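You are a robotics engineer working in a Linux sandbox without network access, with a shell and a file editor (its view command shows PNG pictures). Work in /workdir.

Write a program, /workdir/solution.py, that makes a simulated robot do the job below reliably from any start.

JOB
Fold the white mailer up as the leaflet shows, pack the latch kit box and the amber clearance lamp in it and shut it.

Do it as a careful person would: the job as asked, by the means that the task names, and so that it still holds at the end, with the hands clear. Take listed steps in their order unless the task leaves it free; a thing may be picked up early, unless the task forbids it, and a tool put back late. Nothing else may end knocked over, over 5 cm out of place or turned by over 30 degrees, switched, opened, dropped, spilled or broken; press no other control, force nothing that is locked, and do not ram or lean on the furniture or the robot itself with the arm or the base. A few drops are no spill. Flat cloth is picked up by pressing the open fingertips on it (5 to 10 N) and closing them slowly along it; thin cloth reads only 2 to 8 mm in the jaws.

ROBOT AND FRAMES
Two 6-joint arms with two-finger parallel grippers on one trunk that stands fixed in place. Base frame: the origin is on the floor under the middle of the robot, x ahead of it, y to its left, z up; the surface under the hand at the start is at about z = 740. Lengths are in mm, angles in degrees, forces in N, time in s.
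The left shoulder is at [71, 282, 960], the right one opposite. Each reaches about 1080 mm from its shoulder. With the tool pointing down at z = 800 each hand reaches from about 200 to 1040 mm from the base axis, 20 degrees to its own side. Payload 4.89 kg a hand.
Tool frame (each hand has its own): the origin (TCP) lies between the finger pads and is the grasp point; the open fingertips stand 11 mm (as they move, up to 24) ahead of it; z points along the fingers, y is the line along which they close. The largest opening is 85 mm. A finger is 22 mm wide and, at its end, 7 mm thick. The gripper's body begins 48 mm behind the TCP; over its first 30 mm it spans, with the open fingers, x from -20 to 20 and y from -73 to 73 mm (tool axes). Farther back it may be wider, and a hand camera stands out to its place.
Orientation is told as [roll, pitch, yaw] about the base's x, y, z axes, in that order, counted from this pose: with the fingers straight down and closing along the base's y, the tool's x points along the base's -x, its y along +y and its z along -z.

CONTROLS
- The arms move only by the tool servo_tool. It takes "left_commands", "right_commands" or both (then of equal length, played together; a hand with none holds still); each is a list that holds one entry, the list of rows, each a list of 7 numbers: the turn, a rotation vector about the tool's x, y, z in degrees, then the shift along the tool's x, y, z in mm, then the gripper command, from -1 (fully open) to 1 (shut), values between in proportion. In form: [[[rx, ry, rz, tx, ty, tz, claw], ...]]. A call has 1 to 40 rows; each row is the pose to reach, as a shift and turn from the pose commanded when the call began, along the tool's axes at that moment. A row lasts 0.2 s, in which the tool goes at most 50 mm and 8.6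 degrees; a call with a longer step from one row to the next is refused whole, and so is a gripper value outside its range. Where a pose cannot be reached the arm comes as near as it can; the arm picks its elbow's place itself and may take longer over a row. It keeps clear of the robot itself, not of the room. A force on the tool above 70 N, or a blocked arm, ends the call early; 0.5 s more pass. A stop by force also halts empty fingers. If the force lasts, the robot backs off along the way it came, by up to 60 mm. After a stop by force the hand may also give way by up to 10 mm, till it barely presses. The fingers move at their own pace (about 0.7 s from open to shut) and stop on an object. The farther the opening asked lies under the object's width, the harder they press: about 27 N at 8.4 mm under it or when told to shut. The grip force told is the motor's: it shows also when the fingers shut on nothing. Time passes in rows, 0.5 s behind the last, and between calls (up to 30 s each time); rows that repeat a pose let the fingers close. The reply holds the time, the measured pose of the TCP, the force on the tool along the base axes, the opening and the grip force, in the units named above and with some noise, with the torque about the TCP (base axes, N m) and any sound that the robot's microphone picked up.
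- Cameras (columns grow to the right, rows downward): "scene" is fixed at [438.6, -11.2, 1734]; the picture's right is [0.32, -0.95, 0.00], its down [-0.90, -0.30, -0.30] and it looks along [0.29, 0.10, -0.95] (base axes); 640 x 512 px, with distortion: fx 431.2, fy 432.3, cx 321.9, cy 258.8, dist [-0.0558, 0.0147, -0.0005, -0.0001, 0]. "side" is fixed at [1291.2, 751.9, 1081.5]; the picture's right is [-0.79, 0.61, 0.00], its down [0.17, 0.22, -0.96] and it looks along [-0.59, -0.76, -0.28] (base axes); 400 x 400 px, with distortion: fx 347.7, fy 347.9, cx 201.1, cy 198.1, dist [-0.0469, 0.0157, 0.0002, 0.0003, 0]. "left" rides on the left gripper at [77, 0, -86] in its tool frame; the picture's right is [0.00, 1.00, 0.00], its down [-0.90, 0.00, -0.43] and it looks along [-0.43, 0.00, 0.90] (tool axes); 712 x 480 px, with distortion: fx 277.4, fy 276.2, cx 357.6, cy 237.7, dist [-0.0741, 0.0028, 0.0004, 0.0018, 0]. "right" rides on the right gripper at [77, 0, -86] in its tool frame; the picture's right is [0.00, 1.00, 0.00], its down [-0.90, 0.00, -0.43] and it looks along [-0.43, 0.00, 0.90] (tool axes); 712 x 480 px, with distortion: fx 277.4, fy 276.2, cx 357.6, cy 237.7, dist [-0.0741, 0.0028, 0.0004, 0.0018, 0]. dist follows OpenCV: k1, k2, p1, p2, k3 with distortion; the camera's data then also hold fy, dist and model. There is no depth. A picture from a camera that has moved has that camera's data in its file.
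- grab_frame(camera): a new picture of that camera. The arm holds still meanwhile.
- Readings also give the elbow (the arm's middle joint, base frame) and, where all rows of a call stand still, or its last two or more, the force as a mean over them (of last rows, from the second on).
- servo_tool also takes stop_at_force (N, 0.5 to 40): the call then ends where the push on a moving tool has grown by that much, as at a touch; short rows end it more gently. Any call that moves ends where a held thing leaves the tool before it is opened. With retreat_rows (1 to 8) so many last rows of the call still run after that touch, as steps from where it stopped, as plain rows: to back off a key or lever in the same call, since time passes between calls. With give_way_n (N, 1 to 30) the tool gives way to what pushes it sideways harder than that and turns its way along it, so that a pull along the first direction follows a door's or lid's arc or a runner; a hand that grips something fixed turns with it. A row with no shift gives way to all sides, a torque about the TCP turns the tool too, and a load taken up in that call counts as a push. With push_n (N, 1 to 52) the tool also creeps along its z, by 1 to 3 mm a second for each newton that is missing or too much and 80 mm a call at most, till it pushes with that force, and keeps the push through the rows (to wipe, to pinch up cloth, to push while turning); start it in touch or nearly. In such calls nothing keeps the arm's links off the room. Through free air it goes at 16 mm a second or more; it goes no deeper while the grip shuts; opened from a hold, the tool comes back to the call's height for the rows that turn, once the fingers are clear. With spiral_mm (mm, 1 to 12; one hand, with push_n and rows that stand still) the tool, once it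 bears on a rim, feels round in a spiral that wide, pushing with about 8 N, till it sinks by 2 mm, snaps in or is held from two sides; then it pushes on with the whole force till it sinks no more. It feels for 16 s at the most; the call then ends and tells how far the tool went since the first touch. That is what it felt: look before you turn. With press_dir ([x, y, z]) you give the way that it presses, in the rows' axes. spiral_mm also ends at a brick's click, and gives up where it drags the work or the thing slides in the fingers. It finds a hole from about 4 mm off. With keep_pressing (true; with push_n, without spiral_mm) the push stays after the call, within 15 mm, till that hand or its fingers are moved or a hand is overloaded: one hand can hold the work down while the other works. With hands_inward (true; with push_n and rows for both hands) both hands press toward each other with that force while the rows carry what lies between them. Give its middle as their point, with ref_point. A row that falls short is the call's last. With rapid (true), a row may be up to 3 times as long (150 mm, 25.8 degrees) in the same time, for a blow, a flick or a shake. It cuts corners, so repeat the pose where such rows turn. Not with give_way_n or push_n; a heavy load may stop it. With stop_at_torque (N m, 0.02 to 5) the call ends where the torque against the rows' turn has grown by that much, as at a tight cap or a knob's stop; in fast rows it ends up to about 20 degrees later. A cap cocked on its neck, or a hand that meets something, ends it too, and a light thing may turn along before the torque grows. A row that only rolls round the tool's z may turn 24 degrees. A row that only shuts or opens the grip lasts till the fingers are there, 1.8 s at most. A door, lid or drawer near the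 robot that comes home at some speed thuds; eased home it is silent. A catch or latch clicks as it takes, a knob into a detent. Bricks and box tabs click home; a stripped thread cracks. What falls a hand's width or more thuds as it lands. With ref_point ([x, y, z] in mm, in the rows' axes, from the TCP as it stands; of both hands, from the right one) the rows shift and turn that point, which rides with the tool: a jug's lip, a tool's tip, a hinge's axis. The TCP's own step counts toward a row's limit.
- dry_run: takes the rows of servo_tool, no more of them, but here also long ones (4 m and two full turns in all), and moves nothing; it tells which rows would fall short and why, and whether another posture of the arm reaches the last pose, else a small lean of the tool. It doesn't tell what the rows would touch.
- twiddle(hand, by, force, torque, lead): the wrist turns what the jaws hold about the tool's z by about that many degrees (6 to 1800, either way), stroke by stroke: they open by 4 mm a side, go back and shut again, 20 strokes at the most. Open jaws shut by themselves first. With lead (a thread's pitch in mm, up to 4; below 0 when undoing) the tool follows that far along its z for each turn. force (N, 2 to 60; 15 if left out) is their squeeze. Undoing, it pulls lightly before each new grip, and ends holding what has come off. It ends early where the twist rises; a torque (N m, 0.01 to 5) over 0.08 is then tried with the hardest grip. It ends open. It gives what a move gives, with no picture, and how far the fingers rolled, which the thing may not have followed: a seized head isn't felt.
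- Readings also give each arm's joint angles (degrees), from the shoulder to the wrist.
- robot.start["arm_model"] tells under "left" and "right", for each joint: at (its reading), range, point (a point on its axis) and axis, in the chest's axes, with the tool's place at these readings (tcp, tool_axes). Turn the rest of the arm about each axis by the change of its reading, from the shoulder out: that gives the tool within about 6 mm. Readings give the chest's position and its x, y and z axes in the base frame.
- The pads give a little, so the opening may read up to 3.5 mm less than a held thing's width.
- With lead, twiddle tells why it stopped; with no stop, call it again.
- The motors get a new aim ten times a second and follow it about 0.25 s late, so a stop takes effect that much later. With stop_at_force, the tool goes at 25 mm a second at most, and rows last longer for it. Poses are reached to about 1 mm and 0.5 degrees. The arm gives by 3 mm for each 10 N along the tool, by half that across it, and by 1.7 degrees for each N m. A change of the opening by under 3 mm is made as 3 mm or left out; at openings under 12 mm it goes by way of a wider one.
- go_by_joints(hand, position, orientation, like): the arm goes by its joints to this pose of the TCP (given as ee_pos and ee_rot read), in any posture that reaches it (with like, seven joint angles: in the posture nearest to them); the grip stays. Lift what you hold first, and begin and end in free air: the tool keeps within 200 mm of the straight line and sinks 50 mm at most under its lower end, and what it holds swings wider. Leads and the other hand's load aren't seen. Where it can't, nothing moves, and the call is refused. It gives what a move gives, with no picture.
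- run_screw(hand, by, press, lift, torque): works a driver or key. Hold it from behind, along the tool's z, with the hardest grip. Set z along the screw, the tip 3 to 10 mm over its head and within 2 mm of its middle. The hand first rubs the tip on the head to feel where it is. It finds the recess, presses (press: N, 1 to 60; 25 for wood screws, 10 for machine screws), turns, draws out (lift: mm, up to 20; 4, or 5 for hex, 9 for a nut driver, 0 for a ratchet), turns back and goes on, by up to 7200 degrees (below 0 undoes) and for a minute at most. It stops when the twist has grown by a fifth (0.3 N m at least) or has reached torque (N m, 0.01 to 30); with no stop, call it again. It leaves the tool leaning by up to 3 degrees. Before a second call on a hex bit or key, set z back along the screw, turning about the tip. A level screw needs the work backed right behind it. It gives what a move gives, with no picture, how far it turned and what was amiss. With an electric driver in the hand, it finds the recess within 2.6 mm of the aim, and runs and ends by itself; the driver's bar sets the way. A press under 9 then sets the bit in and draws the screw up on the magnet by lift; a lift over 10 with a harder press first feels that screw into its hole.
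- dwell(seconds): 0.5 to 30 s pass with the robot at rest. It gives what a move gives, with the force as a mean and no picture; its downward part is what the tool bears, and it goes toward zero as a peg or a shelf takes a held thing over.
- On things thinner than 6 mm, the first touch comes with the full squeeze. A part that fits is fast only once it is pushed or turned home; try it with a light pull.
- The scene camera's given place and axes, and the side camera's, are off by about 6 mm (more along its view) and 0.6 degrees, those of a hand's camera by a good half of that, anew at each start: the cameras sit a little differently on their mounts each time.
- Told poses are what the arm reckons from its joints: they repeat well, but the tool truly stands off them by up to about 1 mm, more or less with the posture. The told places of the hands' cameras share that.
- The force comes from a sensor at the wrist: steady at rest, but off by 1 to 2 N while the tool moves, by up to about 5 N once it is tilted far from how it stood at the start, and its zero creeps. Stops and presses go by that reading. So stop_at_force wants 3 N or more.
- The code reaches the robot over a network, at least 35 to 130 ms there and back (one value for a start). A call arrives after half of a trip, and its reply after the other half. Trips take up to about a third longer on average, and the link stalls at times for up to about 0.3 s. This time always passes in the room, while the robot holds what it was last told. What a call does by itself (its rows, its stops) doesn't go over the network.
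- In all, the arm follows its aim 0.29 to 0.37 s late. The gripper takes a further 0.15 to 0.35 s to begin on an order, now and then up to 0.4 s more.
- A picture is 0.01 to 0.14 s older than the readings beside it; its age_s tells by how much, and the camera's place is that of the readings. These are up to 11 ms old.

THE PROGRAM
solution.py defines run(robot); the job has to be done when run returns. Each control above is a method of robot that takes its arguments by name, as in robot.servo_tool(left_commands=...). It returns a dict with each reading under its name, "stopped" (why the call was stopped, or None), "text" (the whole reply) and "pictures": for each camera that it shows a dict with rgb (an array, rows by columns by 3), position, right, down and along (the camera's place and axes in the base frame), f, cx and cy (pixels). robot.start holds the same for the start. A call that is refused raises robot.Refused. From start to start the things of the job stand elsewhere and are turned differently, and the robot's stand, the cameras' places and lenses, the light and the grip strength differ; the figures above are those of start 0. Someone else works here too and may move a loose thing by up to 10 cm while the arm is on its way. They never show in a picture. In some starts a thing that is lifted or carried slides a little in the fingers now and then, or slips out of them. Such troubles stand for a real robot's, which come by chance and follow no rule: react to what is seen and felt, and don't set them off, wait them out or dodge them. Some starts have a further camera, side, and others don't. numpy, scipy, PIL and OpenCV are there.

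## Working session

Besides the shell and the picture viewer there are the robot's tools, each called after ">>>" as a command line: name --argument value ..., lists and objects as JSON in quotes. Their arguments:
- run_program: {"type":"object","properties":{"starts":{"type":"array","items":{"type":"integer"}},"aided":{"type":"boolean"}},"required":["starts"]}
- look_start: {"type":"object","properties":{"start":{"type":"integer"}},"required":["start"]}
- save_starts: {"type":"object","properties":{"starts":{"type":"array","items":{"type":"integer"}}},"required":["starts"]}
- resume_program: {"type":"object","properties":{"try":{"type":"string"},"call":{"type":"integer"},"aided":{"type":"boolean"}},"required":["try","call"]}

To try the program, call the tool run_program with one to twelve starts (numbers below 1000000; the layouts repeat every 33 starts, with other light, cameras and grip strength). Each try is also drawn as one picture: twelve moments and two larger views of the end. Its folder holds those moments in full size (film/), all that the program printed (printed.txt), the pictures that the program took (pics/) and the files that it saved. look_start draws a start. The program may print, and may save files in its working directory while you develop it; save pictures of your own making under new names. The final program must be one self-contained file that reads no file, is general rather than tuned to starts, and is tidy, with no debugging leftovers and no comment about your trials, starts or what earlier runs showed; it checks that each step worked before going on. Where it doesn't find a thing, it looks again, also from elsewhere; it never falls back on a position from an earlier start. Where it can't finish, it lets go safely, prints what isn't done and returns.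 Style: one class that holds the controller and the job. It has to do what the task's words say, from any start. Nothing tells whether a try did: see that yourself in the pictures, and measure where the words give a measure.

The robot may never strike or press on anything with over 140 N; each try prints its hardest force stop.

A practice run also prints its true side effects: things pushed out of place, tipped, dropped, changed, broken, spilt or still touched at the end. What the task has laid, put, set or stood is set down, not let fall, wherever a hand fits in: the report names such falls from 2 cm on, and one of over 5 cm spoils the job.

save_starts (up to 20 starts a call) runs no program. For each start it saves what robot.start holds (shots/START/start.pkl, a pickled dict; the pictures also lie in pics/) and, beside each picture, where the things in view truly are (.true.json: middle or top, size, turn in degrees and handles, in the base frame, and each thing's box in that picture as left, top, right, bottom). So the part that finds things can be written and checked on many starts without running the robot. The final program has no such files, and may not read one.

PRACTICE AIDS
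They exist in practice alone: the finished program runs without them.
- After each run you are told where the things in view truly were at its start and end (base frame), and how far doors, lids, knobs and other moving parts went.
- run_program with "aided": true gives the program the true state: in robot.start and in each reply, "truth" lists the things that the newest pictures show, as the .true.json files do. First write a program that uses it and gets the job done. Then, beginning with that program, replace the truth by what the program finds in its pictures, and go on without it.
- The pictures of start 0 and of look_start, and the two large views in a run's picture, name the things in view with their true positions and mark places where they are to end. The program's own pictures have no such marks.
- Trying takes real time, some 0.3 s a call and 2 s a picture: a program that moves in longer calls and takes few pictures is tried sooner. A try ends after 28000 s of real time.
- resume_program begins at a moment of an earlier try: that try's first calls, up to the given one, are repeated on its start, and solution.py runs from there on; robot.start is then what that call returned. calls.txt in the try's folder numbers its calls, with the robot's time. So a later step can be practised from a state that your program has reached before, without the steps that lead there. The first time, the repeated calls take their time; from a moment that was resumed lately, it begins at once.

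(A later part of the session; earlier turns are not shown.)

View /workdir/runs/069_start1127/film.png

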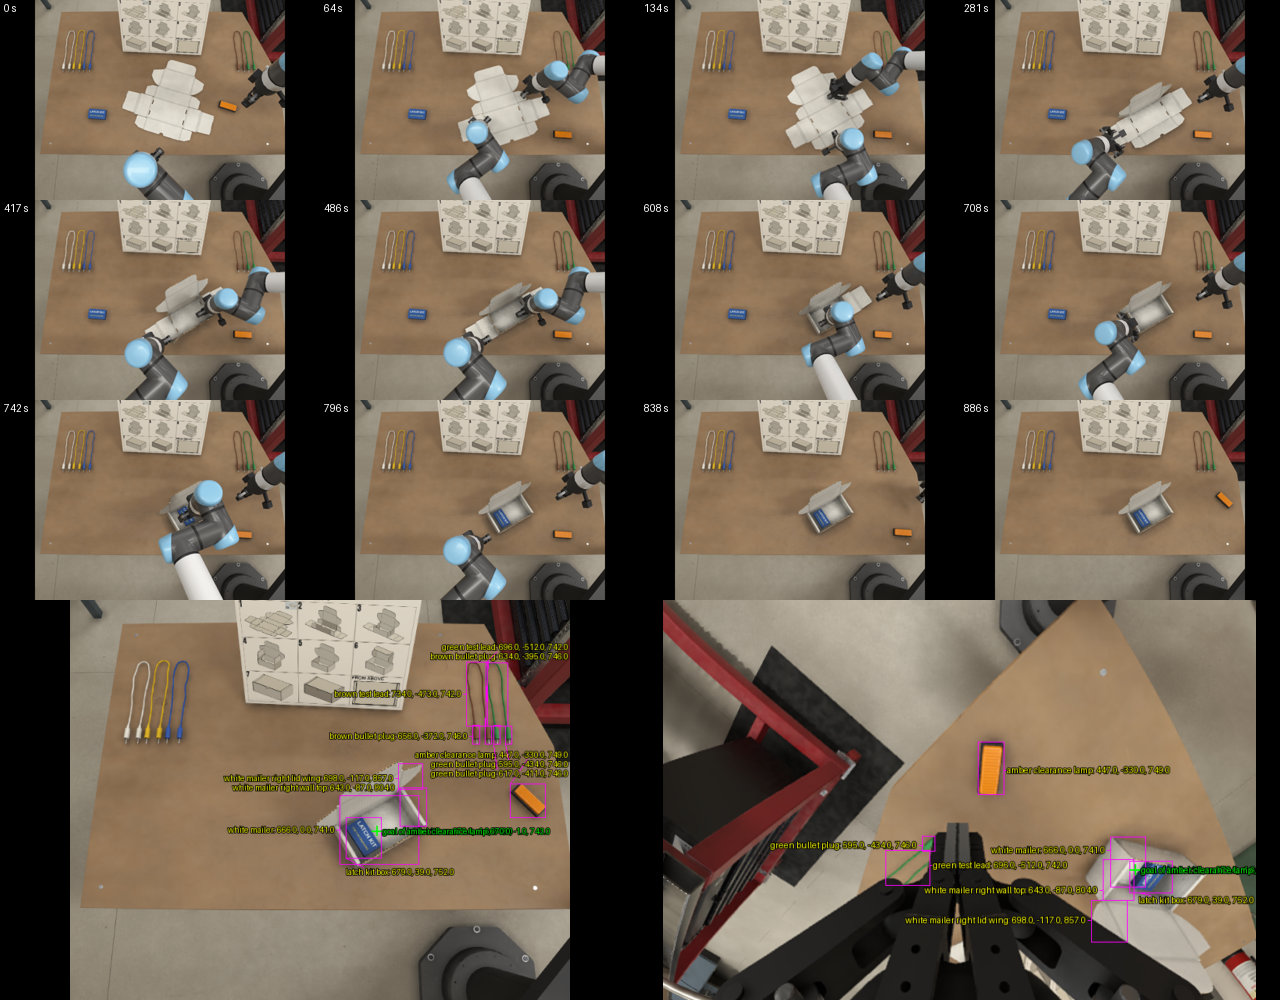

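```bash
cd /workdir && wc -l main.py && sed -n 1,420p main.py
```

```text
1233 main.py
"""Folds the white mailer up, packs the latch kit box and the amber clearance lamp in it and shuts it.

Places are given in the mailer's frame: the origin is on the bench under the middle of its floor, x runs to its right,
y towards its lid, z up. A pose is (middle of the fingertips, tool axes, opening). Poses are written for the right
hand (side 1) and mirrored for the left (side -1). Folded card springs back, so every crease is overbent and held.
"""
import re

import cv2
import numpy as np
from scipy.spatial.transform import Rotation

X, Y, Z = np.eye(3)
HAND = {-1: 'left', 1: 'right'}
END = {-1: 'front', 1: 'back'}
HALF_CARD = 1.4
PAD = np.array([(x, y, z) for x in (-11, 11) for y, z in ((-6.5, 0), (6.5, 0), (-12.5, -6.5), (12.5, -6.5))])

# Each thing: the side that takes it, its width, the size and the heights of its coloured part, the x at which it is
# set down in the mailer and at which it ends, where it rises on its way in, and where it may wait on the bench.
KIT, LAMP = 'latch kit box', 'amber clearance lamp'
THINGS = {KIT: dict(side=-1, width=48, size=(85, 48), heights=(0, 18), slot=-18, berth=-42,
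                    gate=(-225, -20), aside=(-290, 130)),
          LAMP: dict(side=1, width=36, size=(82, 29), heights=(8, 17), slot=24, berth=24,
                     gate=(130, -150), aside=(170, -205))}


def vec(*parts):
    return np.array(parts, float)


def unit(v):
    return v / np.linalg.norm(v, axis=-1, keepdims=True)


def sin(degrees):
    return np.sin(np.radians(degrees))


def cos(degrees):
    return np.cos(np.radians(degrees))


def rot(axis, degrees):
    return Rotation.from_rotvec(axis * degrees, degrees=True).as_matrix()


def span(first, last, step):
    return np.linspace(first, last, int(np.ceil(abs(last - first) / step)) + 1)


def lean(tilt, heading=0.):
    """The direction `tilt` off upright, towards `heading` (0 right, 90 back)."""
    return vec(sin(tilt) * cos(heading), sin(tilt) * sin(heading), cos(tilt))


def aim(wrist, camera):
    """Tool axes with the wrist lying towards `wrist` and the hand's camera towards `camera`."""
    z = -unit(wrist)
    x = unit(camera - z * (camera @ z))
    return np.column_stack([x, np.cross(z, x), z])


def mirror(side, tip=None, axes=None, gap=None):
    """A pose of the right hand, carried over to the given side; what is left out stays as it is."""
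    flip = np.diag([side, 1., 1.])
    return None if tip is None else flip @ tip, None if axes is None else flip @ axes @ np.diag([1., side, 1.]), gap


def ahead(gap):
    """How far the fingertips stand ahead of the TCP at this opening."""
    return np.sqrt(57.5 ** 2 - (gap / 2 - 5.5) ** 2) - 33.2


def sag(axes, gap=0.):
    """How far the lowest corner of the pads lies under the middle of the fingertips."""
    return -np.min((PAD + np.sign(PAD) * (0, gap / 2, 0)) @ axes[2])


def hinged(pivot, out, angle, radius):
    """The point at `radius` on a panel that lay flat towards `out` and is raised by `angle`, and its outer normal."""
    return pivot + radius * (cos(angle) * out + sin(angle) * Z), sin(angle) * out - cos(angle) * Z


def against(point, normal, axes):
    """The pose in which the shut fingers touch the face of a panel whose middle plane holds `point`."""
    return point + normal * (HALF_CARD + np.max(-PAD @ axes.T @ normal)), axes


def draw_panels():
    """The blank's panels, parents first: parent, a point of the crease, the crease's axis, outline."""
    def whole(half):
        return half + [(-x, y) for x, y in half[::-1]]

    def tall(half):
        return half + [(x, -y) for x, y in half[::-1]]

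    panels = {
        'floor': (None, 0 * X, X, whole([(93.4, -54), (93.4, 54)])),
        'front wall': ('floor', -54 * Y, -X,
                       whole([(4, -107.8), (8, -110.7), (10.5, -117.5), (90, -117.5), (90, -54)])),
        'back wall': ('floor', 54 * Y, X, whole([(90, 54), (90, 117)])),
        'lid': ('back wall', 117 * Y, X, whole([(82, 117), (82, 221.5)])),
        'tuck flap': ('lid', 221.5 * Y, X, whole([(78, 221.5), (78, 258), (75, 269), (67, 277), (56, 280)]))}
    ear = [(90, 58), (140.5, 58), (140.7, 100), (116.5, 113.5), (90, 115.6)]
    for side, hand in HAND.items():
        for name, parent, outline in (
                ('front ear', 'front wall', [(x, -y) for x, y in ear]),
                ('back ear', 'back wall', ear),
                ('outer wall', 'floor', tall([(93.4, 56), (156.3, 56)])),
                ('wall top', f'{hand} outer wall', tall([(156.3, 52), (163.2, 52)])),
                ('inner wall', f'{hand} wall top',
                 tall([(163.2, 52), (225, 48.5), (225, 39), (227.9, 39), (227.9, 18), (225, 18)])),
                ('wing', 'lid', [(82, 119.5), (100, 124.5), (117.3, 138), (137, 164.3), (137, 197), (82, 216.5)])):
            panels[f'{hand} {name}'] = parent, side * outline[0][0] * X, -side * Y, [(side * x, y) for x, y in outline]
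    return panels


PANELS = draw_panels()
NAMES = list(PANELS)
LOCKED = {'outer wall': 89.6, 'wall top': 92.7, 'inner wall': 86.7, 'front ear': 89.5, 'back ear': 89.5}
FOOT = vec(93.4, -20, HALF_CARD)
READY = vec(190, -60, 150), aim(lean(15), -Y), 0.
PEEK = vec(190, 0, 180), aim(lean(45), Z), 0.
ALOFT = vec(200, 40, 190), aim(lean(60), Z), 0.
UPRIGHT = rot(X, 5) @ aim(Z, -Y)
PACKING = aim(lean(20, -90), -Y)

# In the base frame: the bench's middle, and where the hands are out of the scene camera's way or overlook the bench.
BENCH = vec(770, 100, 0)
CLEAR = {-1: vec(450, 480, 1000), 1: vec(400, -380, 1000)}
LOOKOUTS = {-1: vec(800, 400, 1040), 1: vec(540, -170, 1040)}

# Ways to keep the mailer still: the spot that is pressed, tool axes, opening, force, its slant, and the way in.
HOLDS = {'back wall': (vec(40, 88, 2.8), aim(lean(35), Z), 0, 25, 0, vec(0, 0, 60)),
         'floor': (vec(45, -16, 2.8), aim(lean(45), Z), 0, 35, 0, vec(0, -30, 45)),
         'side flap': (vec(185, 0, 2.8), aim(lean(28), Z), 66, 30, 0, vec(0, -25, 45)),
         'astride': (vec(90, -18, 2.8), UPRIGHT, 70, 30, 0, vec(0, 0, 90)),
         'inside': (vec(15, -16, 2.8), UPRIGHT, 0, 30, 0, vec(0, 0, 100)),
         'ridge': (vec(97, -14, 61), aim(lean(25), X), 50, 25, 13, vec(30, -10, 35))}


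class MailerJob:
    def __init__(self, robot):
        self.robot, self.last = robot, robot.start
        self.origin, self.yaw = vec(700, 0, 740), -90.
        self.wanted = {side: self.measured(side) for side in HAND}
        self.sent = dict(self.wanted)
        self.gap = {side: min(85., self.opening(side)) for side in HAND}
        self.folds = dict.fromkeys(PANELS, 0.)
        self.locked = set()
        self.mounts = {camera: np.zeros(6) for camera in ('left', 'right', 'scene')}
        self.holding = self.carrying = self.goal = None
        self.calibrated = self.troubled = False
        self.fetched = set()
        self.clicks = 0
        self.chart_blank()

    # ---------------------------------------------------------------- moving and feeling

    @property
    def axes(self):
        return rot(Z, self.yaw)

    def local(self, point):
        return (point - self.origin) @ self.axes

    def measured(self, side):
        """The TCP and the tool axes in the base frame."""
        turn = Rotation.from_euler('xyz', self.last[HAND[side] + '_ee_rot'], degrees=True).as_matrix()
        return vec(*self.last[HAND[side] + '_ee_pos']), turn @ np.diag([-1., 1., -1.])

    def opening(self, side):
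        return self.last[HAND[side] + '_finger_gap']

    def force(self, side):
        return vec(*self.last[HAND[side] + '_force']) @ self.axes

    def pose(self, side, measured=False):
        tcp, axes = self.measured(side) if measured else self.wanted[side]
        return self.local(tcp + axes[:, 2] * ahead(self.gap[side])), self.axes.T @ axes, self.gap[side]

    def to_base(self, tip, axes, gap):
        axes = self.axes @ axes
        return self.origin + self.axes @ tip - axes[:, 2] * ahead(gap), axes, gap

    def row(self, side, tcp, axes, gap):
        start, start_axes = self.sent[side]
        turn = Rotation.from_matrix(start_axes.T @ axes).as_rotvec(degrees=True)
        return [*turn.tolist(), *((tcp - start) @ start_axes).tolist(), float(np.clip(1 - gap / 42.5, -1, 1))]

    def divide(self, paths, step):
        """Cuts equally long lists of poses, one for each side, into rows that the arms can follow."""
        now = {side: self.pose(side) for side in paths}
        rows = []
        for targets in zip(*paths.values()):
            legs, count = {}, 1
            for side, target in zip(paths, targets):
                old = now[side]
                new = now[side] = [a if b is None else b for a, b in zip(old, (*target, None, None))]
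                swing = Rotation.from_matrix(old[1].T @ new[1]).as_rotvec(degrees=True)
                way, angle = np.linalg.norm(new[0] - old[0]), np.linalg.norm(swing)
                count = max(count, way / step, (way + angle / 2) / 42, angle / 7)
                legs[side] = old, new[0] - old[0], swing, new[2] - old[2]
            count = int(np.ceil(count - 1e-6))
            rows += [{side: self.to_base(tip + k * shift, axes @ rot(swing, k), gap + k * change)
                      for side, ((tip, axes, gap), shift, swing, change) in legs.items()}
                     for k in np.arange(1, count + 1) / count]
        return rows

    def play(self, paths, step=40., hold=0, **options):
        """Runs the hands through their poses. A stop takes the push off an idle hand, which is then put on again."""
        rows = self.divide(paths, step)
        rows += rows[-1:] * hold
        while rows:
            idle = {side: (*self.wanted[side], self.gap[side]) for side in HAND
                    if self.wanted[side] is not self.sent[side]}
            part = [{**idle, **row} for row in rows[:40]]
            self.last = self.robot.servo_tool(**options, **{
                HAND[side] + '_commands': [[self.row(side, *row[side]) for row in part]] for side in part[0]})
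            self.clicks += len(re.findall('click', ' '.join(re.findall('heard:.*', self.last['text']))))
            stop = self.last['stopped']
            self._reply()
            if not stop:
                for side, (tcp, axes, self.gap[side]) in part[-1].items():
                    self.wanted[side] = self.sent[side] = tcp, axes
                if 'reach' in self.last['text']:
                    raise RuntimeError('a pose is out of reach')
                rows = rows[40:]
                continue
            self.sent = {side: self.measured(side) for side in HAND}
            number = re.search(r'row (\d+)', stop)
            part = part[:int(number[1])] if number else part
            for side in paths:
                self.wanted[side], self.gap[side] = self.sent[side], part[-1][side][2]
            if 'as was asked' in stop:
                return
            if self.carrying or 'left the tool' not in stop:
                raise RuntimeError(stop)
            off = [sum(np.linalg.norm(row[side][0] - self.sent[side][0])
                       + 200 * np.linalg.norm(row[side][1] - self.sent[side][1]) for side in paths) for row in part]
            nearest = len(off) - 1 - int(np.argmin(off[::-1]))
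            rows = rows[nearest:nearest + 1] * 3 + rows[nearest + 1:]

    def move(self, side, *poses, **options):
        self.play({side: poses}, **options)

    def work(self, side, *poses, **options):
        """Like move, for poses that are written for the right hand."""
        self.move(side, *[mirror(side, *pose) for pose in poses], **options)

    def both(self, *poses, **options):
        self.play({side: [mirror(side, *pose) for pose in poses] for side in HAND}, **options)

    def shift(self, side, by, **options):
        self.move(side, (self.pose(side)[0] + by,), **options)

    def grip(self, side, gap):
        self.move(side, (None, None, gap), hold=4)

    def feel_to(self, side, tip, newtons=8., slack=4.):
        """Goes slowly to `tip` and stops at a touch, which may come at most `slack` early."""
        self.move(side, (tip,), step=5, stop_at_force=newtons)
        if np.linalg.norm(self.pose(side)[0] - tip) > slack:
            raise RuntimeError(f'something is in the way of the {HAND[side]} hand')

    def press(self, side, newtons, way=-Z, first=3., feel=2., limit=18.):
        """Leans on what lies just ahead with about this force, and tells whether the force was reached."""
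        self.shift(side, 0 * way, hold=2)
        zero, push, depth, gone = self.force(side), 0., first, 0.
        while push < 0.85 * newtons and gone < limit:
            self.shift(side, way * depth, step=1.5, hold=2)
            push, gone = (zero - self.force(side)) @ way, gone + depth
            depth = feel if push < 3 else np.clip((newtons - push) / 4.5, 0.7, 5.)
        return push > 0.7 * newtons

    def reaches(self, side, *poses):
        reply = self.robot.dry_run(**{HAND[side] + '_commands': [[self.row(side, *self.to_base(*p)) for p in poses]]})
        return 'fall short' not in reply['text']

    def withdraw(self, side, *way):
        """Takes a hand along `way` and back to its waiting pose, from where its camera sees the mailer."""
        self.work(side, *way, READY[:1], READY, hold=2)
        self.wanted[side] = self.sent[side] = self.measured(side)

    def stand(self, spots):
        self.play({side: [(self.local(spot), aim(Z, -X @ self.axes), 0)] for side, spot in spots.items()}, hold=2)

    def hold(self, side, how):
        """Has one hand keep the mailer still and the other wait, and finds the mailer again."""
        if self.holding == (side, how):
            return
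        self.release()
        spot, axes, gap, newtons, slant, way_in = HOLDS[how]
        tip = spot + Z * sag(axes, gap)
        self.work(side, (None, axes, gap), (tip + way_in,), hold=2)
        self.locate()
        self.work(side, (tip + way_in,), (tip + Z * min(way_in[2], 30),))
        self.holding = side, how
        self.work(side, (tip + Z,), step=8)
        if not self.press(side, newtons, -lean(side * slant)):
            raise RuntimeError(f'the {HAND[side]} hand finds nothing to hold down')
        self._log('held')
        self.locate()

    def release(self):
        if self.holding:
            (side, _), self.holding = self.holding, None
            x, y, z = self.pose(side)[0]
            self.withdraw(side, (vec(x * side, y, max(z + 30, 95)),))

    def put_back(self):
        """Sets what is still between the fingers down on the bench beside the mailer."""
        thing = self.carrying
        if thing:
            side, gate = THINGS[thing]['side'], THINGS[thing]['gate']
            x, y, z = self.pose(side)[0]
            if self.opening(side) > self.gap[side] + 5:
                if z > 40 or max(abs(x), abs(y)) < 60:
                    self.move(side, (vec(x, y, max(z, 95)),), (vec(*gate, 95),), (vec(*gate, 40),), step=20)
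                self.set_down(thing, self.pose(side)[0] * (1, 1, 0) + 7 * Z, 22)

    def back_off(self, side):
        """Lets go and takes a hand up and away from the mailer, wherever it is."""
        self.carrying = None
        tip, axes, _ = self.pose(side)
        if tip[2] < 240:
            self.grip(side, min(85, self.opening(side) + 12))
            x, y, z = tip - 40 * axes[:, 2]
            out = side * max(side * x, 200) if any(self.folds.values()) else x
            high = max(z, 110)
            self.move(side, (vec(x, y, z),), (vec(x, y, high),), (vec(out, y, high),), (vec(out, y, 250),))

    def restore(self):
        """Finds the mailer anew and slides it back if it has left its place."""
        self.survey()
        way, turn = self.displacement()
        if np.linalg.norm(way) > 30 or abs(turn) > 8:
            self.slide()
        self.both(READY)

    def leave(self):
        """Leaves the work safely: the working hand first, then the one that holds the mailer."""
        first = -self.holding[0] if self.holding else 1
        self.holding = None
        for step in ((self.put_back,), (self.back_off, first), (self.back_off, -first), (self.stand, CLEAR)):
            self.safely(*step)

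    # ---------------------------------------------------------------- seeing

    def chart_blank(self):
        """Draws the flat blank's map of panel numbers, and sets points along the outlines of the panels."""
        self.chart = np.full((1000, 1000), -1., 'f4')
        marks = []
        for number, (*_, outline) in enumerate(PANELS.values()):
            corners = vec(*outline)
            cv2.fillPoly(self.chart, [np.int32(corners * 2 + (500, 300))], number)
            sense = np.sign(cv2.contourArea(corners.astype('f4'), True))
            for a, b in zip(corners, np.roll(corners, -1, 0)):
                length, (dx, dy) = np.linalg.norm(b - a), unit(b - a) * sense
                for k in span(0, 1, 4 / length)[1:-1]:
                    marks.append((number, *(a + k * (b - a)), 0, dy, -dx, 0))
        marks = vec(*marks)
        self.mark_panel, self.mark_at, self.mark_out = marks[:, 0].astype(int), marks[:, 1:4], marks[:, 4:]
        self.mark_cut = self.panel_at(self.mark_at + 1.2 * self.mark_out) < 0
        self.swings = np.eye(len(PANELS), dtype=bool)
        for number, (parent, *_) in enumerate(PANELS.values()):
            if parent:
                self.swings[number] |= self.swings[NAMES.index(parent)]

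    def panel_at(self, flat):
        column, row = np.clip(flat[:, :2] * 2 + (500, 300), 0, 999).astype(int).T
        return self.chart[row, column]

    @staticmethod
    def fold_up(folds):
        """Each panel's turn and shift, from the flat blank to the mailer with these crease angles."""
        placed = {None: (np.eye(3), HALF_CARD * Z)}
        for name, (parent, pivot, axis, _) in PANELS.items():
            (turn, shift), own = placed[parent], rot(axis, folds[name])
            placed[name] = turn @ own, shift + turn @ (pivot - own @ pivot)
        return [np.array(part) for part in zip(*[placed[name] for name in PANELS])]

    def look(self, camera):
        """A new picture with maps of how white each pixel is against the brown bench, how bright, how like a thing."""
        view = dict(self.robot.grab_frame(camera=camera)['pictures'][camera], camera=camera)
        red, _, blue = cv2.split(cv2.GaussianBlur(view['rgb'].astype('f4'), (0, 0), 0.7) + 1)
        tint, lit = blue / red, red > 0.5 * np.percentile(red, 80)
        neutral = np.percentile(tint[lit], 92)
        bench = lit & (tint < 0.8 * neutral) & (tint > 0.45 * neutral)
        brown, level = (np.median(part[bench]) if bench.any() else 1. for part in (tint, red))
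        view.update({'white': (blue - brown * red) / level, 'bright': red / level, 'tint': tint / brown,
                     KIT: np.float32((tint > 2.4 * brown) & (blue > 0.25 * level)
                                     | (tint > 1.75 * brown) & (blue > 0.6 * level)),
                     LAMP: np.float32((tint < 0.55 * brown) & (red > 0.5 * level)
                                      | (red - blue > 1.55 * (1 - brown) * level) & (tint < brown))})
        return view

    def eye(self, view):
        """The camera's place and its axes (as rows) in the mailer's frame, with its mount's error taken out."""
        mount = self.mounts[view['camera']]
        axes = vec(view['right'], view['down'], view['along'])
        return self.local(view['position'] + mount[:3] @ axes), rot(mount[3:], -1) @ axes @ self.axes

    def read(self, view, points, *maps):
        """The maps' values where these points show; not a number outside the picture."""
        eye, axes = self.eye(view)
        x, y, depth = np.moveaxis((points - eye) @ axes.T, -1, 0)
        depth = np.maximum(depth, 1.)
        x, y = x / depth, y / depth
        (k1, k2, p1, p2, k3), r2 = view.get('dist', [0] * 5), x * x + y * y
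        radial = 1 + r2 * (k1 + r2 * (k2 + r2 * k3))
        u = view['cx'] + view['f'] * (x * radial + 2 * p1 * x * y + p2 * (r2 + 2 * x * x))
        v = view['cy'] + view.get('fy', view['f']) * (y * radial + 2 * p2 * x * y + p1 * (r2 + 2 * y * y))
        u, v = (np.where(r2 < 3, part, -9).astype('f4') for part in (u, v))
        return [cv2.remap(view[name], u, v, cv2.INTER_LINEAR, borderValue=np.nan) for name in maps]

    def first_hit(self, eye, points, turns, shifts):
        """The panel that the ray from the eye through each point meets first, or -1."""
        nearest, which = np.full(len(points), np.inf), np.full(len(points), -1)
```

```bash
cd /workdir && sed -n 420,830p main.py
```

```text
        nearest, which = np.full(len(points), np.inf), np.full(len(points), -1)
        for number, (turn, shift) in enumerate(zip(turns, shifts)):
            start, rays = (eye - shift) @ turn, (points - eye) @ turn
            reach = (np.sign(start[2]) * HALF_CARD - start[2]) / (rays[:, 2] + 1e-9)
            hit = (self.panel_at(start + reach[:, None] * rays) == number) & (reach > 0) & (reach < nearest)
            nearest[hit], which[hit] = reach[hit], number
        return which

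    def match(self, view, folds, reach, chosen=slice(None)):
        """Seeks the white faces' rims where they should show: against the bench, or along a cut edge of the card.

        Gives for each point with a rim within `reach`: its panel, place, direction across the rim, millimetres per
        pixel and the rim's offset. Then, at how many points bench shows instead of card, and card instead of bench.
        """
        eye, axes = self.eye(view)
        turns, shifts = self.fold_up(folds)
        panel, cut = self.mark_panel[chosen], self.mark_cut[chosen]
        points = np.einsum('nij,nj->ni', turns[panel], self.mark_at[chosen]) + shifts[panel]
        out = np.einsum('nij,nj->ni', turns[panel], self.mark_out[chosen])
        face = turns[panel][:, :, 2]
        face = face * np.sign(np.sum(face * (eye - points), 1))[:, None]
        points = points + HALF_CARD * face
        across = unit(np.cross(points - eye, np.cross(face, out)) + 1e-9)
        across *= np.sign(np.sum(across * out, 1))[:, None]
        depth = np.maximum((points - eye) @ axes[2], 1.)
        pixel = depth ** 1.5 / np.linalg.norm(points - eye, axis=1) ** 0.5 / view['f']
        inner, outer, beyond = (self.first_hit(eye, points + across * way[:, None], turns, shifts)
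                                for way in (-2.5 * pixel, 2.5 * pixel, 2.5 * pixel + 2.5))
        cut_shows = cut & (-2 * HALF_CARD * np.sum(face * across, 1) > 2 * pixel)
        free = (outer < 0) & (beyond < 0)
        shows = (inner == panel) & (depth > 40) & (free | cut_shows)
        panel, points, across, pixel, free = (part[shows] for part in (panel, points, across, pixel, free))
        if not len(panel):
            return (panel, points, across, pixel, pixel), 0, 0
        ways = pixel[:, None] * np.arange(-25, 26)
        white, bright = self.read(view, points[:, None] + across[:, None] * ways[..., None], 'white', 'bright')
        inside, outside = (white[:, :-4] + white[:, 1:-3]) / 2, (white[:, 3:-1] + white[:, 4:]) / 2
        before, drop, after = ((inside - outside)[:, k:k + 45] for k in range(3))
        rim = (drop >= before) & (drop > after) & (inside[:, 1:-1] > 0.1) & (bright[:, 5:-1] > 0.3)
        rim &= drop > np.where(free, 0.4, 0.2)[:, None] * inside[:, 1:-1]
        ways = ways[:, 3:-3] + pixel[:, None] * (after - before) / np.maximum(4 * drop - 2 * (before + after), 1e-6)
        ways = np.where(rim & (np.abs(ways) < np.maximum(reach, 1.2 * pixel)[:, None]), ways, np.inf)
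        offset = ways[np.arange(len(ways)), np.abs(ways).argmin(1)]
        bare = (np.abs(white[:, 19:23]) < 0.05).all(1) & (bright[:, 21] > 0.5)
        covered = free & (white[:, 23:31] > 0.15).all(1)
        found = np.isfinite(offset)
        return [part[found] for part in (panel, points, across, pixel, offset)], (bare & ~found).sum(), covered.sum()

    def fit(self, views, reaches=(10, 6, 3, 2, 2), without=None, calibrate=False):
        """Fits the mailer's place and loose creases, and on request the cameras' mounts, to the pictures.

        What swings with the crease `without` is left out. If the mailer does not sit well, nothing is changed.
        """
        before = self.origin, self.yaw, self.folds
        bent = self.swings @ [angle != 0 for angle in self.folds.values()]
        loose = bent & [name not in self.locked for name in NAMES]
        chosen = ~self.swings[self.mark_panel, NAMES.index(without)] if without else slice(None)
        mounts = np.repeat((3.5, 0.4, 3.5, 0.4, 8, 0.7), 3) * (1 if calibrate else 1e-4)
        spread = np.r_[30, 30, 10, np.where(loose, 3., 0.3)[1:], mounts]
        total = np.zeros(len(spread))
        for reach in reaches:
            normal, pull, hits, misses = np.diag(spread ** -2), -total / spread ** 2, 0, 0
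            for view in views:
                (panel, points, across, pixel, offset), bare, _ = self.match(view, self.folds, reach, chosen)
                hits, misses = hits + len(panel), misses + bare
                slopes = self.slopes(view, panel, points, across)
                weight = 0.3 / (0.5 + (0.5 * pixel) ** 2) / (1 + (offset / np.maximum(reach / 3, pixel / 2)) ** 2)
                normal += slopes.T @ (slopes * weight[:, None])
                pull += slopes.T @ (offset * weight)
            change = np.linalg.solve(normal, pull)
            total += change
            self.origin, self.yaw = self.origin + self.axes[:, :2] @ change[:2], self.yaw + change[2]
            self.folds = {name: self.folds[name] + more for name, more in zip(NAMES, np.r_[0, change[3:]])}
            for mount, more in zip(self.mounts.values(), change[-18:].reshape(3, 6) * calibrate):
                mount += more
        doubt = np.sqrt(np.diag(np.linalg.inv(normal))[:3])
        self.folds = {name: (self.folds if free else before[2])[name] for name, free in zip(NAMES, loose)}
        self._fitted(self.folds, hits, misses, doubt, total)
        if hits > 40 and misses < 0.25 * hits and (doubt < (1, 1, 0.6)).all():
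            return True
        self.origin, self.yaw, self.folds = before
        return False

    def slopes(self, view, panel, points, across):
        """How far rim points move across their rim with the mailer's place, each crease and each camera's mount."""
        (eye, axes), (turns, shifts) = self.eye(view), self.fold_up(self.folds)
        columns = [across[:, :2], np.radians(np.cross(points, across)[:, 2])]
        for number, (_, pivot, axis, _) in list(enumerate(PANELS.values()))[1:]:
            moment = np.cross(points - turns[number] @ pivot - shifts[number], across) @ turns[number] @ axis
            columns.append(np.radians(moment) * self.swings[panel, number])
        mount = -np.c_[across @ axes.T, np.radians(np.cross(points - eye, across) @ axes.T)]
        return np.column_stack(columns + [mount * (camera == view['camera']) for camera in self.mounts])

    def bench_plane(self, centre, half, cell, height=0.):
        """A square of points at one height, as rows along y and columns along x."""
        x, y = np.meshgrid(*[np.arange(-half, half + 1, cell) + middle for middle in centre[:2]])
        return np.dstack([x, y, np.full_like(x, height)])

    def search(self, view, cell=4.):
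        """Looks for the mailer's outline all over the bench in front of the robot."""
        plane = self.bench_plane(self.local(BENCH), 600, cell)
        white, bright = self.read(view, plane, 'white', 'bright')
        signs = np.float32(white > 0.12) - np.float32((np.abs(white) < 0.06) & (bright > 0.4))
        eye, (turns, shifts) = self.eye(view)[0], self.fold_up(self.folds)
        corners = [np.c_[outline, np.zeros(len(outline))] @ turn.T + shift
                   for (*_, outline), turn, shift in zip(PANELS.values(), turns, shifts)]
        best = -np.inf,
        for yaw in np.arange(-180, 180, 3.):
            shadow = np.zeros((161, 161), 'f4')
            for points in corners:
                points = eye + (points @ rot(Z, yaw).T - eye) * eye[2] / (eye[2] - points[:, 2:])
                cv2.fillPoly(shadow, [np.int32(np.round(points[:, :2] / cell + 80))], 1)
            ring = cv2.dilate(shadow, np.ones((9, 9))) - shadow
            scores = cv2.matchTemplate(signs, shadow / shadow.sum() - ring / ring.sum(), cv2.TM_CCORR)
            _, score, _, (column, row) = cv2.minMaxLoc(scores)
            if score > best[0]:
                best = score, yaw, plane[row + 80, column + 80]
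        self._note('search', best)
        if best[0] > 1:
            self.origin, self.yaw = self.origin + self.axes @ best[2], self.yaw + best[1]
        return best[0] > 1

    def survey(self):
        """Finds the mailer anew, wherever it is: from above with the arms out of the way, else from close by."""
        for spots, camera in ((CLEAR, 'scene'), (CLEAR, 'scene'), (LOOKOUTS, 'left'), (LOOKOUTS, 'right')):
            self.stand(spots)
            view = self.look(camera)
            if self.search(view):
                self.fit([view])
                return view
        raise RuntimeError('the mailer is not to be seen')

    def locate(self, without=None):
        """Brings the mailer's place up to date, and gives the pictures that were used."""
        views = [self.look(camera) for camera in self.mounts]
        if self.fit(views, without=without) or self.fit(views, (20, 14, 10, 6, 3, 2), without):
            return views
        raise RuntimeError('the mailer is not where it was')

    def check(self, name, expected, least, most, otherwise=()):
        """Tells whether the pictures show a crease at rest between these angles; in doubt it looks from elsewhere.

        `otherwise` holds the angles that other creases take if this one falls short.
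        """
        self.folds[name] = expected
        views, angles = self.locate(name), span(0, most, 2.5)
        shapes = [{**self.folds, **dict(otherwise if angle < least else ()), name: angle} for angle in angles]
        for side in (*[side for side in HAND if not self.holding or side != self.holding[0]], None):
            scores = [sum(len(rims[0]) - (bare + covered) / 2
                          for rims, bare, covered in (self.match(view, shape, 2.) for view in views))
                      for shape in shapes]
            scores = np.convolve(np.pad(scores, 1, 'edge'), (0.25, 0.5, 0.25), 'valid')
            lead = scores[angles >= least].max() - scores[angles < least].max()
            self._scanned(name, angles, scores, lead)
            if lead > 5 or not side:
                break
            self.work(side, PEEK, hold=3)
            views.append(self.look(HAND[side]))
            self.withdraw(side)
        self.folds = shapes[scores.argmax()]
        self.fit(views)
        return lead > 0

    def spot(self, view, thing, centre, half, cell, bottom=0.):
        """The middle and the long direction of a thing whose underside is at `bottom`, or None.

        Its coloured part is an upright prism, so its footprint is what shows in colour at both of its heights,
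        once print and glints are bridged. A thing on the bench has bench round it.
        """
        def square(size):
            return np.ones((2 * int(size / 2 / cell) + 1,) * 2)

        planes = [self.bench_plane(centre, half, cell, bottom + height) for height in THINGS[thing]['heights']]
        masks = [np.uint8(self.read(view, plane, thing)[0] > 0.5) for plane in planes]
        ring = vec(*[(62 * cos(angle), 62 * sin(angle), 0) for angle in range(0, 360, 10)])
        for glint in (6, 32, 56):
            mask = np.minimum(*[cv2.morphologyEx(mask, cv2.MORPH_CLOSE, square(glint)) for mask in masks])
            best = 13 + 4 * cell, None
            for contour in cv2.findContours(cv2.morphologyEx(mask, cv2.MORPH_OPEN, square(6)),
                                            cv2.RETR_EXTERNAL, cv2.CHAIN_APPROX_SIMPLE)[0]:
                middle, size, angle = cv2.minAreaRect(contour)
                middle, angle = vec(*(planes[0][0, 0, :2] + vec(*middle) * cell), 0), angle + 90 * (size[1] > size[0])
                misfit = np.abs((np.sort(size)[::-1] + 1) * cell - THINGS[thing]['size']).sum()
                self._note('blob', thing, (np.sort(size)[::-1] + 1) * cell) if misfit < 40 else 0
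                if misfit < best[0] and cv2.contourArea(contour) > 0.6 * np.prod(size):
                    if bottom or np.mean(np.abs(self.read(view, middle + ring[None], 'tint')[0] - 1) < 0.25) > 0.35:
                        best = misfit, (middle, vec(cos(angle), sin(angle), 0))
            if best[1]:
                return best[1]

    def slippage(self, view, thing, tip):
        """How far a thing that is held for packing has moved, by the lower edge of its near end, which cannot glare."""
        strip = self.bench_plane(tip, 70, 1., tip[2] - 3.5 + THINGS[thing]['heights'][0])[:71, 62:79]
        overhang = 70 - np.argmax((self.read(view, strip, thing)[0] > 0.5).mean(1) > 0.5)
        self._note('overhang', overhang)
        return overhang - THINGS[thing]['size'][0] / 2

    def find(self, thing):
        """Looks for a thing on the bench: as the arms stand, then with them out of the way, then from close by."""
        for spots in (None, CLEAR, LOOKOUTS):
            if spots:
                self.stand(spots)
            sightings = (self.spot(self.look(camera), thing, self.local(BENCH), 560, 2.)
                         for camera in ('scene', 'left', 'right'))
            seen = next(filter(None, sightings), None)
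            if spots is LOOKOUTS:
                self.stand(CLEAR)
            if seen:
                return seen
        raise RuntimeError(f'the {thing} is not to be seen')

    # ---------------------------------------------------------------- laying the blank ready

    def choose_place(self):
        """Picks a place for the folding: in good reach of both hands, with free bench all round."""
        self.survey()
        self.stand(CLEAR)
        view, cell, yaw = self.look('scene'), 4., -105.
        plane = self.bench_plane(self.local(BENCH), 680, cell)
        tint, bright = self.read(view, plane, 'tint', 'bright')
        free = np.uint8((np.abs(tint - 1) < 0.2) & (bright > 0.4))
        loose = np.uint8(self.panel_at(plane.reshape(-1, 3)).reshape(free.shape) >= 0)
        for thing in THINGS:
            seen = self.spot(view, thing, self.local(BENCH), 560, 2.)
            loose |= np.linalg.norm(plane - seen[0], axis=2) < 50 if seen else False
        free = cv2.morphologyEx(free | cv2.dilate(loose, np.ones((7, 7))), cv2.MORPH_CLOSE, np.ones((5, 5)))
        room = cv2.distanceTransform(free, cv2.DIST_L2, 5) * cell
        needs = vec((-240, 0, 35), (-228, -50, 15), (-50, -145, 35), (-140, -100, 20), (240, 0, 60), (78, 275, 55),
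                    (175, 190, 90), (*THINGS[LAMP]['aside'], 60))
        places = self.bench_plane(vec(640, 20), 80, 5., self.origin[2]).reshape(-1, 3)
        spots = self.local(places[:, None] + needs * (1, 1, 0) @ rot(Z, yaw).T)
        column, row = np.moveaxis(np.round((spots - plane[0, 0])[..., :2] / cell).astype(int), -1, 0)
        lack = np.maximum(needs[:, 2] - room[row, column], 0)
        cost = (lack ** 2).sum(1) + 0.03 * ((places[:, :2] - (650, 0)) ** 2).sum(1)
        self.goal = places[cost.argmin()], yaw
        self._note('goal', self.goal, lack[cost.argmin()])
        return True

    def clear_lamp(self):
        """Lays the lamp beside the chosen place, unless it lies there already."""
        place, yaw = self.goal
        aside = self.local(place + rot(Z, yaw) @ vec(*THINGS[LAMP]['aside'], 0)) * (1, 1, 0)
        if np.linalg.norm(self.find(LAMP)[0] - aside) > 30:
            self.pick(LAMP, self.find(LAMP))
            self.lay_down(LAMP, aside)
            self.stand(CLEAR)
        return np.linalg.norm(self.find(LAMP)[0] - aside) < 30

    def displacement(self):
        """The shift and the turn that would take the mailer to the chosen place."""
        place, yaw = self.goal
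        return self.local(place) * (1, 1, 0), (yaw - self.yaw + 180) % 360 - 180

    def slide(self):
        """Slides the mailer to the chosen place under both hands' fingertips, which also feel the blank's height."""
        for passes in range(7):
            self.survey()
            way, turn = self.displacement()
            self._note('drag', way, turn)
            if passes and np.linalg.norm(way) < 12 and abs(turn) < 3:
                return True
            turn, near, flat = np.clip(1.15 * turn, -55, 55), -X @ self.axes, not any(self.folds.values())
            right = rot(Z, -turn / 2) @ (-Y @ self.axes)
            axes, tips = {side: aim(Z + 0.2 * side * right + 0.15 * near, near) for side in HAND}, {}
            for side, hand in HAND.items():
                spot = vec(90 * side, -10, 63) if f'{hand} outer wall' in self.locked else vec(180 * side, 0, 0)
                tips[side] = (40 * Y + 130 * side * right if flat else spot) + Z * (HALF_CARD + sag(axes[side]))
            self.play({side: [(tips[side] + 110 * Z, axes[side], 0), (tips[side] + 25 * Z,)] for side in HAND})
            self.play({side: [(tips[side] + 5 * Z,)] for side in HAND}, step=8)
            if not all([self.press(side, 10) for side in HAND]):
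                raise RuntimeError('the fingers do not reach the mailer')
            if flat:
                self.origin = self.origin + Z * np.mean([self.pose(side, True)[0][2] - tips[side][2] for side in HAND])
            self._log('pressed')
            tips = {side: self.pose(side)[0] for side in HAND}
            self.play({side: [(1.1 * way * k + rot(Z, turn * k ** 1.5) @ tips[side],) for k in span(0, 1, 0.04)]
                       for side in HAND}, hold=2)
            self._log('dragged')
            self.play({side: [(self.pose(side)[0] + 100 * Z,)] for side in HAND})
        return False

    def calibrate(self):
        """Finds out how the cameras sit on their mounts, from several views of the flat blank."""
        views = [self.survey()]
        for pose in ((vec(130, 0, 220), aim(lean(25, 60), -Y), 85), (vec(125, 30, 140), aim(lean(8), X), 85), READY):
            self.both(pose, hold=3)
            views += [self.look(hand) for hand in HAND.values()]
        self.mounts = {camera: np.zeros(6) for camera in self.mounts}
        self.search(views[1])
        self.calibrated = self.fit(views, (34, 24, 16, 10, 6, 3, 2, 2), calibrate=True)
        self.goal = self.origin, self.yaw
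        return self.calibrated

    # ---------------------------------------------------------------- folding

    def break_crease(self, side, edge, out, radius, camera, arc, newtons):
        """Leans a fingertip on a panel's free edge and takes the edge up with it, round the crease, through `arc`."""
        rest, angle = max(arc[0], 0), arc[1]
        raised = radius * sin(rest)
        start = vec(*edge, 0) + out * (12 + min(raised, 6) - radius * (1 - cos(rest)))
        self.move(side, (start + 60 * Z, aim(Z, camera), 0), (start + 25 * Z,))
        self.move(side, (start + max(2, raised - 14) * Z,), step=8, hold=2)
        zero, bench = self.force(side), 0.
        if raised < 12:
            self.press(side, 3, first=2.5, feel=1.)
            bench = self.pose(side, True)[0][2]
            self.move(side, (start + Z * (bench - 0.3),))
        if bench > 1.8 or not self.press(side, newtons, -out, first=5., feel=1.5):
            raise RuntimeError('the finger does not find the edge of the card')
        self._note('edge', self.pose(side, True)[0] @ out - 6.5 - vec(*edge, 0) @ out, bench, rest)
        self.shift(side, 1.5 * Z - 0.5 * out, hold=2)
        self._log('edge')
        lack = np.clip(newtons - (self.force(side) - zero) @ out, 0, 6)
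        pivot = self.pose(side)[0] - 1.5 * Z - out * lack / 3 - hinged(0, out, rest, radius)[0]
        angles = np.r_[np.degrees(vec(2, 4, 7) / radius), span(np.degrees(11 / radius), angle - rest, 400 / radius)]
        self.move(side, *[(hinged(pivot - 0.03 * a * out, out, rest + a, radius)[0],) for a in angles], hold=2)
        self._log('arc')

    def overbend(self, side, path, back):
        """Pushes a panel along `path`, lets the crease set, and follows the panel back over the last `back` poses."""
        self.work(side, *path, hold=2)
        self._log('over', 1)
        self.last = self.robot.dwell(seconds=8)
        self.work(side, *path[:-back - 1:-1])

    @staticmethod
    def back_wall_pose(angle, inward=0.):
        """Behind the right wing, or `inward` on the way from there to the back wall, which is raised by `angle`."""
        radius = np.interp(inward, (0.4, 1), (np.interp(angle, (50, 110), (128, 108)), 48))
        pivot = vec(np.interp(inward, (0, 0.5), (108, 50)), 54, HALF_CARD)
        return against(*hinged(pivot, Y, angle, radius), aim(lean(np.interp(inward, (0, 0.6), (60, 10))), Z))

    def raise_back_wall(self):
        """Tips the floor up against the held back wall and lays it down again, so a finger fits under the lid."""
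        rest = self.folds['back wall']
        if rest < 13:
            self.hold(1, 'back wall')
            self._now('back 1', 'base front back rfe lfe rout lout rtop ltop rin lin')
            self.break_crease(-1, (-35, -117.5), -Y, 171, -X, (rest, 56), 10)
            self.shift(-1, 0 * Z, hold=10)
            self.move(-1, (self.pose(-1)[0] + vec(0, -25, -8),), (vec(-35, -105, 100),), (vec(-35, -135, 70),),
                      (vec(0, -130, 130),), (vec(0, -38, 75), aim(lean(48, -90), -X)))
            self.move(1, (self.pose(1)[0] + 20 * Z,), (vec(100, 88, 68),))
            self.move(-1, *[(vec(0, 57 - 101 * cos(a), 7.7 + 101 * sin(a)),) for a in span(30, 1, 5)])
            self.holding = -1, 'tipped floor'
            self.press(-1, 25)
            self.withdraw(1, (vec(175, 88, 110),))
            if not self.check('back wall', 20, 13, 60):
                return False
        else:
            self.hold(-1, 'floor')
        self._now('back 2', 'back lid rwing lwing rbe lbe flap')
        (x, y, _), axes = self.back_wall_pose(20)
        self.move(1, (vec(175, 100, 100), axes), (vec(175, y, 60),), (vec(175, y, 16),), (vec(x, y, 16),))
        path = [self.back_wall_pose(angle) for angle in span(20, 130, 6)]
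        path += [self.back_wall_pose(130 + 8 * k, k) for k in span(0.1, 1, 0.1)]
        path += [self.back_wall_pose(angle, 1) for angle in span(142, 166, 4)]
        self.overbend(1, path, len(path) - 9)
        self.withdraw(1, (self.pose(1)[0] + 70 * X,))
        self.folds.update({'lid': -5, 'left back ear': -23, 'right back ear': -23})
        return self.check('back wall', 88, 75, 100)

    def break_front_wall(self):
        self.hold(-1, 'floor')
        self._now('front 1', 'front')
        self.move(1, (vec(150, -130, 100), aim(Z, X)))
        self.break_crease(1, (-23, -117.5), -Y, 63, X, (self.folds['front wall'], 56), 12)
        tip = self.pose(1)[0] - 45 * Y
        self.withdraw(1, (tip,), (vec(100, tip[1], 110),))
        return self.check('front wall', 26, 19, 60)

    @staticmethod
    def front_wall_pose(angle):
        point, normal = hinged(vec(-50, -54, HALF_CARD), -Y, angle, np.interp(angle, (60, 125, 160), (46, 52, 44)))
        tip, axes = against(point, normal, aim(lean(np.interp(angle, (80, 137), (50, 10)), -90), X))
        return vec(*tip[:2], max(tip[2], 7.)), axes

    def raise_front_wall(self):
        self.hold(-1, 'side flap')
        self._now('front 2', 'front lfe rfe')
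        path = [self.front_wall_pose(angle) for angle in span(15, 160, 8)]
        self.move(1, (vec(100, -145, 90), path[0][1]), (vec(-50, -145, 30),))
        self.move(1, (vec(-50, -140, 7),), step=10)
        self.overbend(1, path, 13)
        self.withdraw(1, (vec(-50, -110, 100),))
        self.folds.update({'left front ear': -18, 'right front ear': -18})
        return self.check('front wall', 88, 75, 100)

    @staticmethod
    def ear_pose(end, angle):
        """Outside an ear of the upright front (-1) or back (1) wall. It is pushed low down, lest the wall give."""
        if end > 0:
            forward = np.interp(angle, (20, 45, 110), (-8, 0, 32))
            outward = np.interp(angle, (20, 60, 125), (50, 54, 20))
        else:
            forward, outward = np.interp(angle, (40, 90), (15, 7)), 18
        height, radius = np.interp(angle, (45, 90), (13, 26)), np.interp(angle, (45, 90), (41, 36))
        point = vec(90, 54 * end, height) + radius * (cos(angle) * X - sin(angle) * end * Y)
        return against(point, sin(angle) * X + cos(angle) * end * Y, rot(X, forward) @ aim(lean(outward), -Y))

    def fold_ear(self, side, end):
        self.hold(-side, 'side flap' if side > 0 else 'astride')
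        self._now('ear', 'lr'[side > 0] + 'fb'[end > 0] + 'e')
        path = [self.ear_pose(end, angle) for angle in span(-30, 155, 10)]
        tip, axes = path[0]
        if end > 0:
            self.work(side, (vec(200, tip[1] + 20, 100), axes), (tip + vec(60, 20, 10),), (tip + 20 * Y,))
        else:
            self.work(side, (tip + vec(0, -20, 80), axes), (tip + vec(0, -20, 20),), (tip - 20 * Y,))
        self.overbend(side, path, 10)
        self.withdraw(side, (path[10][0] + (vec(25, 0, 10) if end > 0 else vec(10, 0, 70)),))
```

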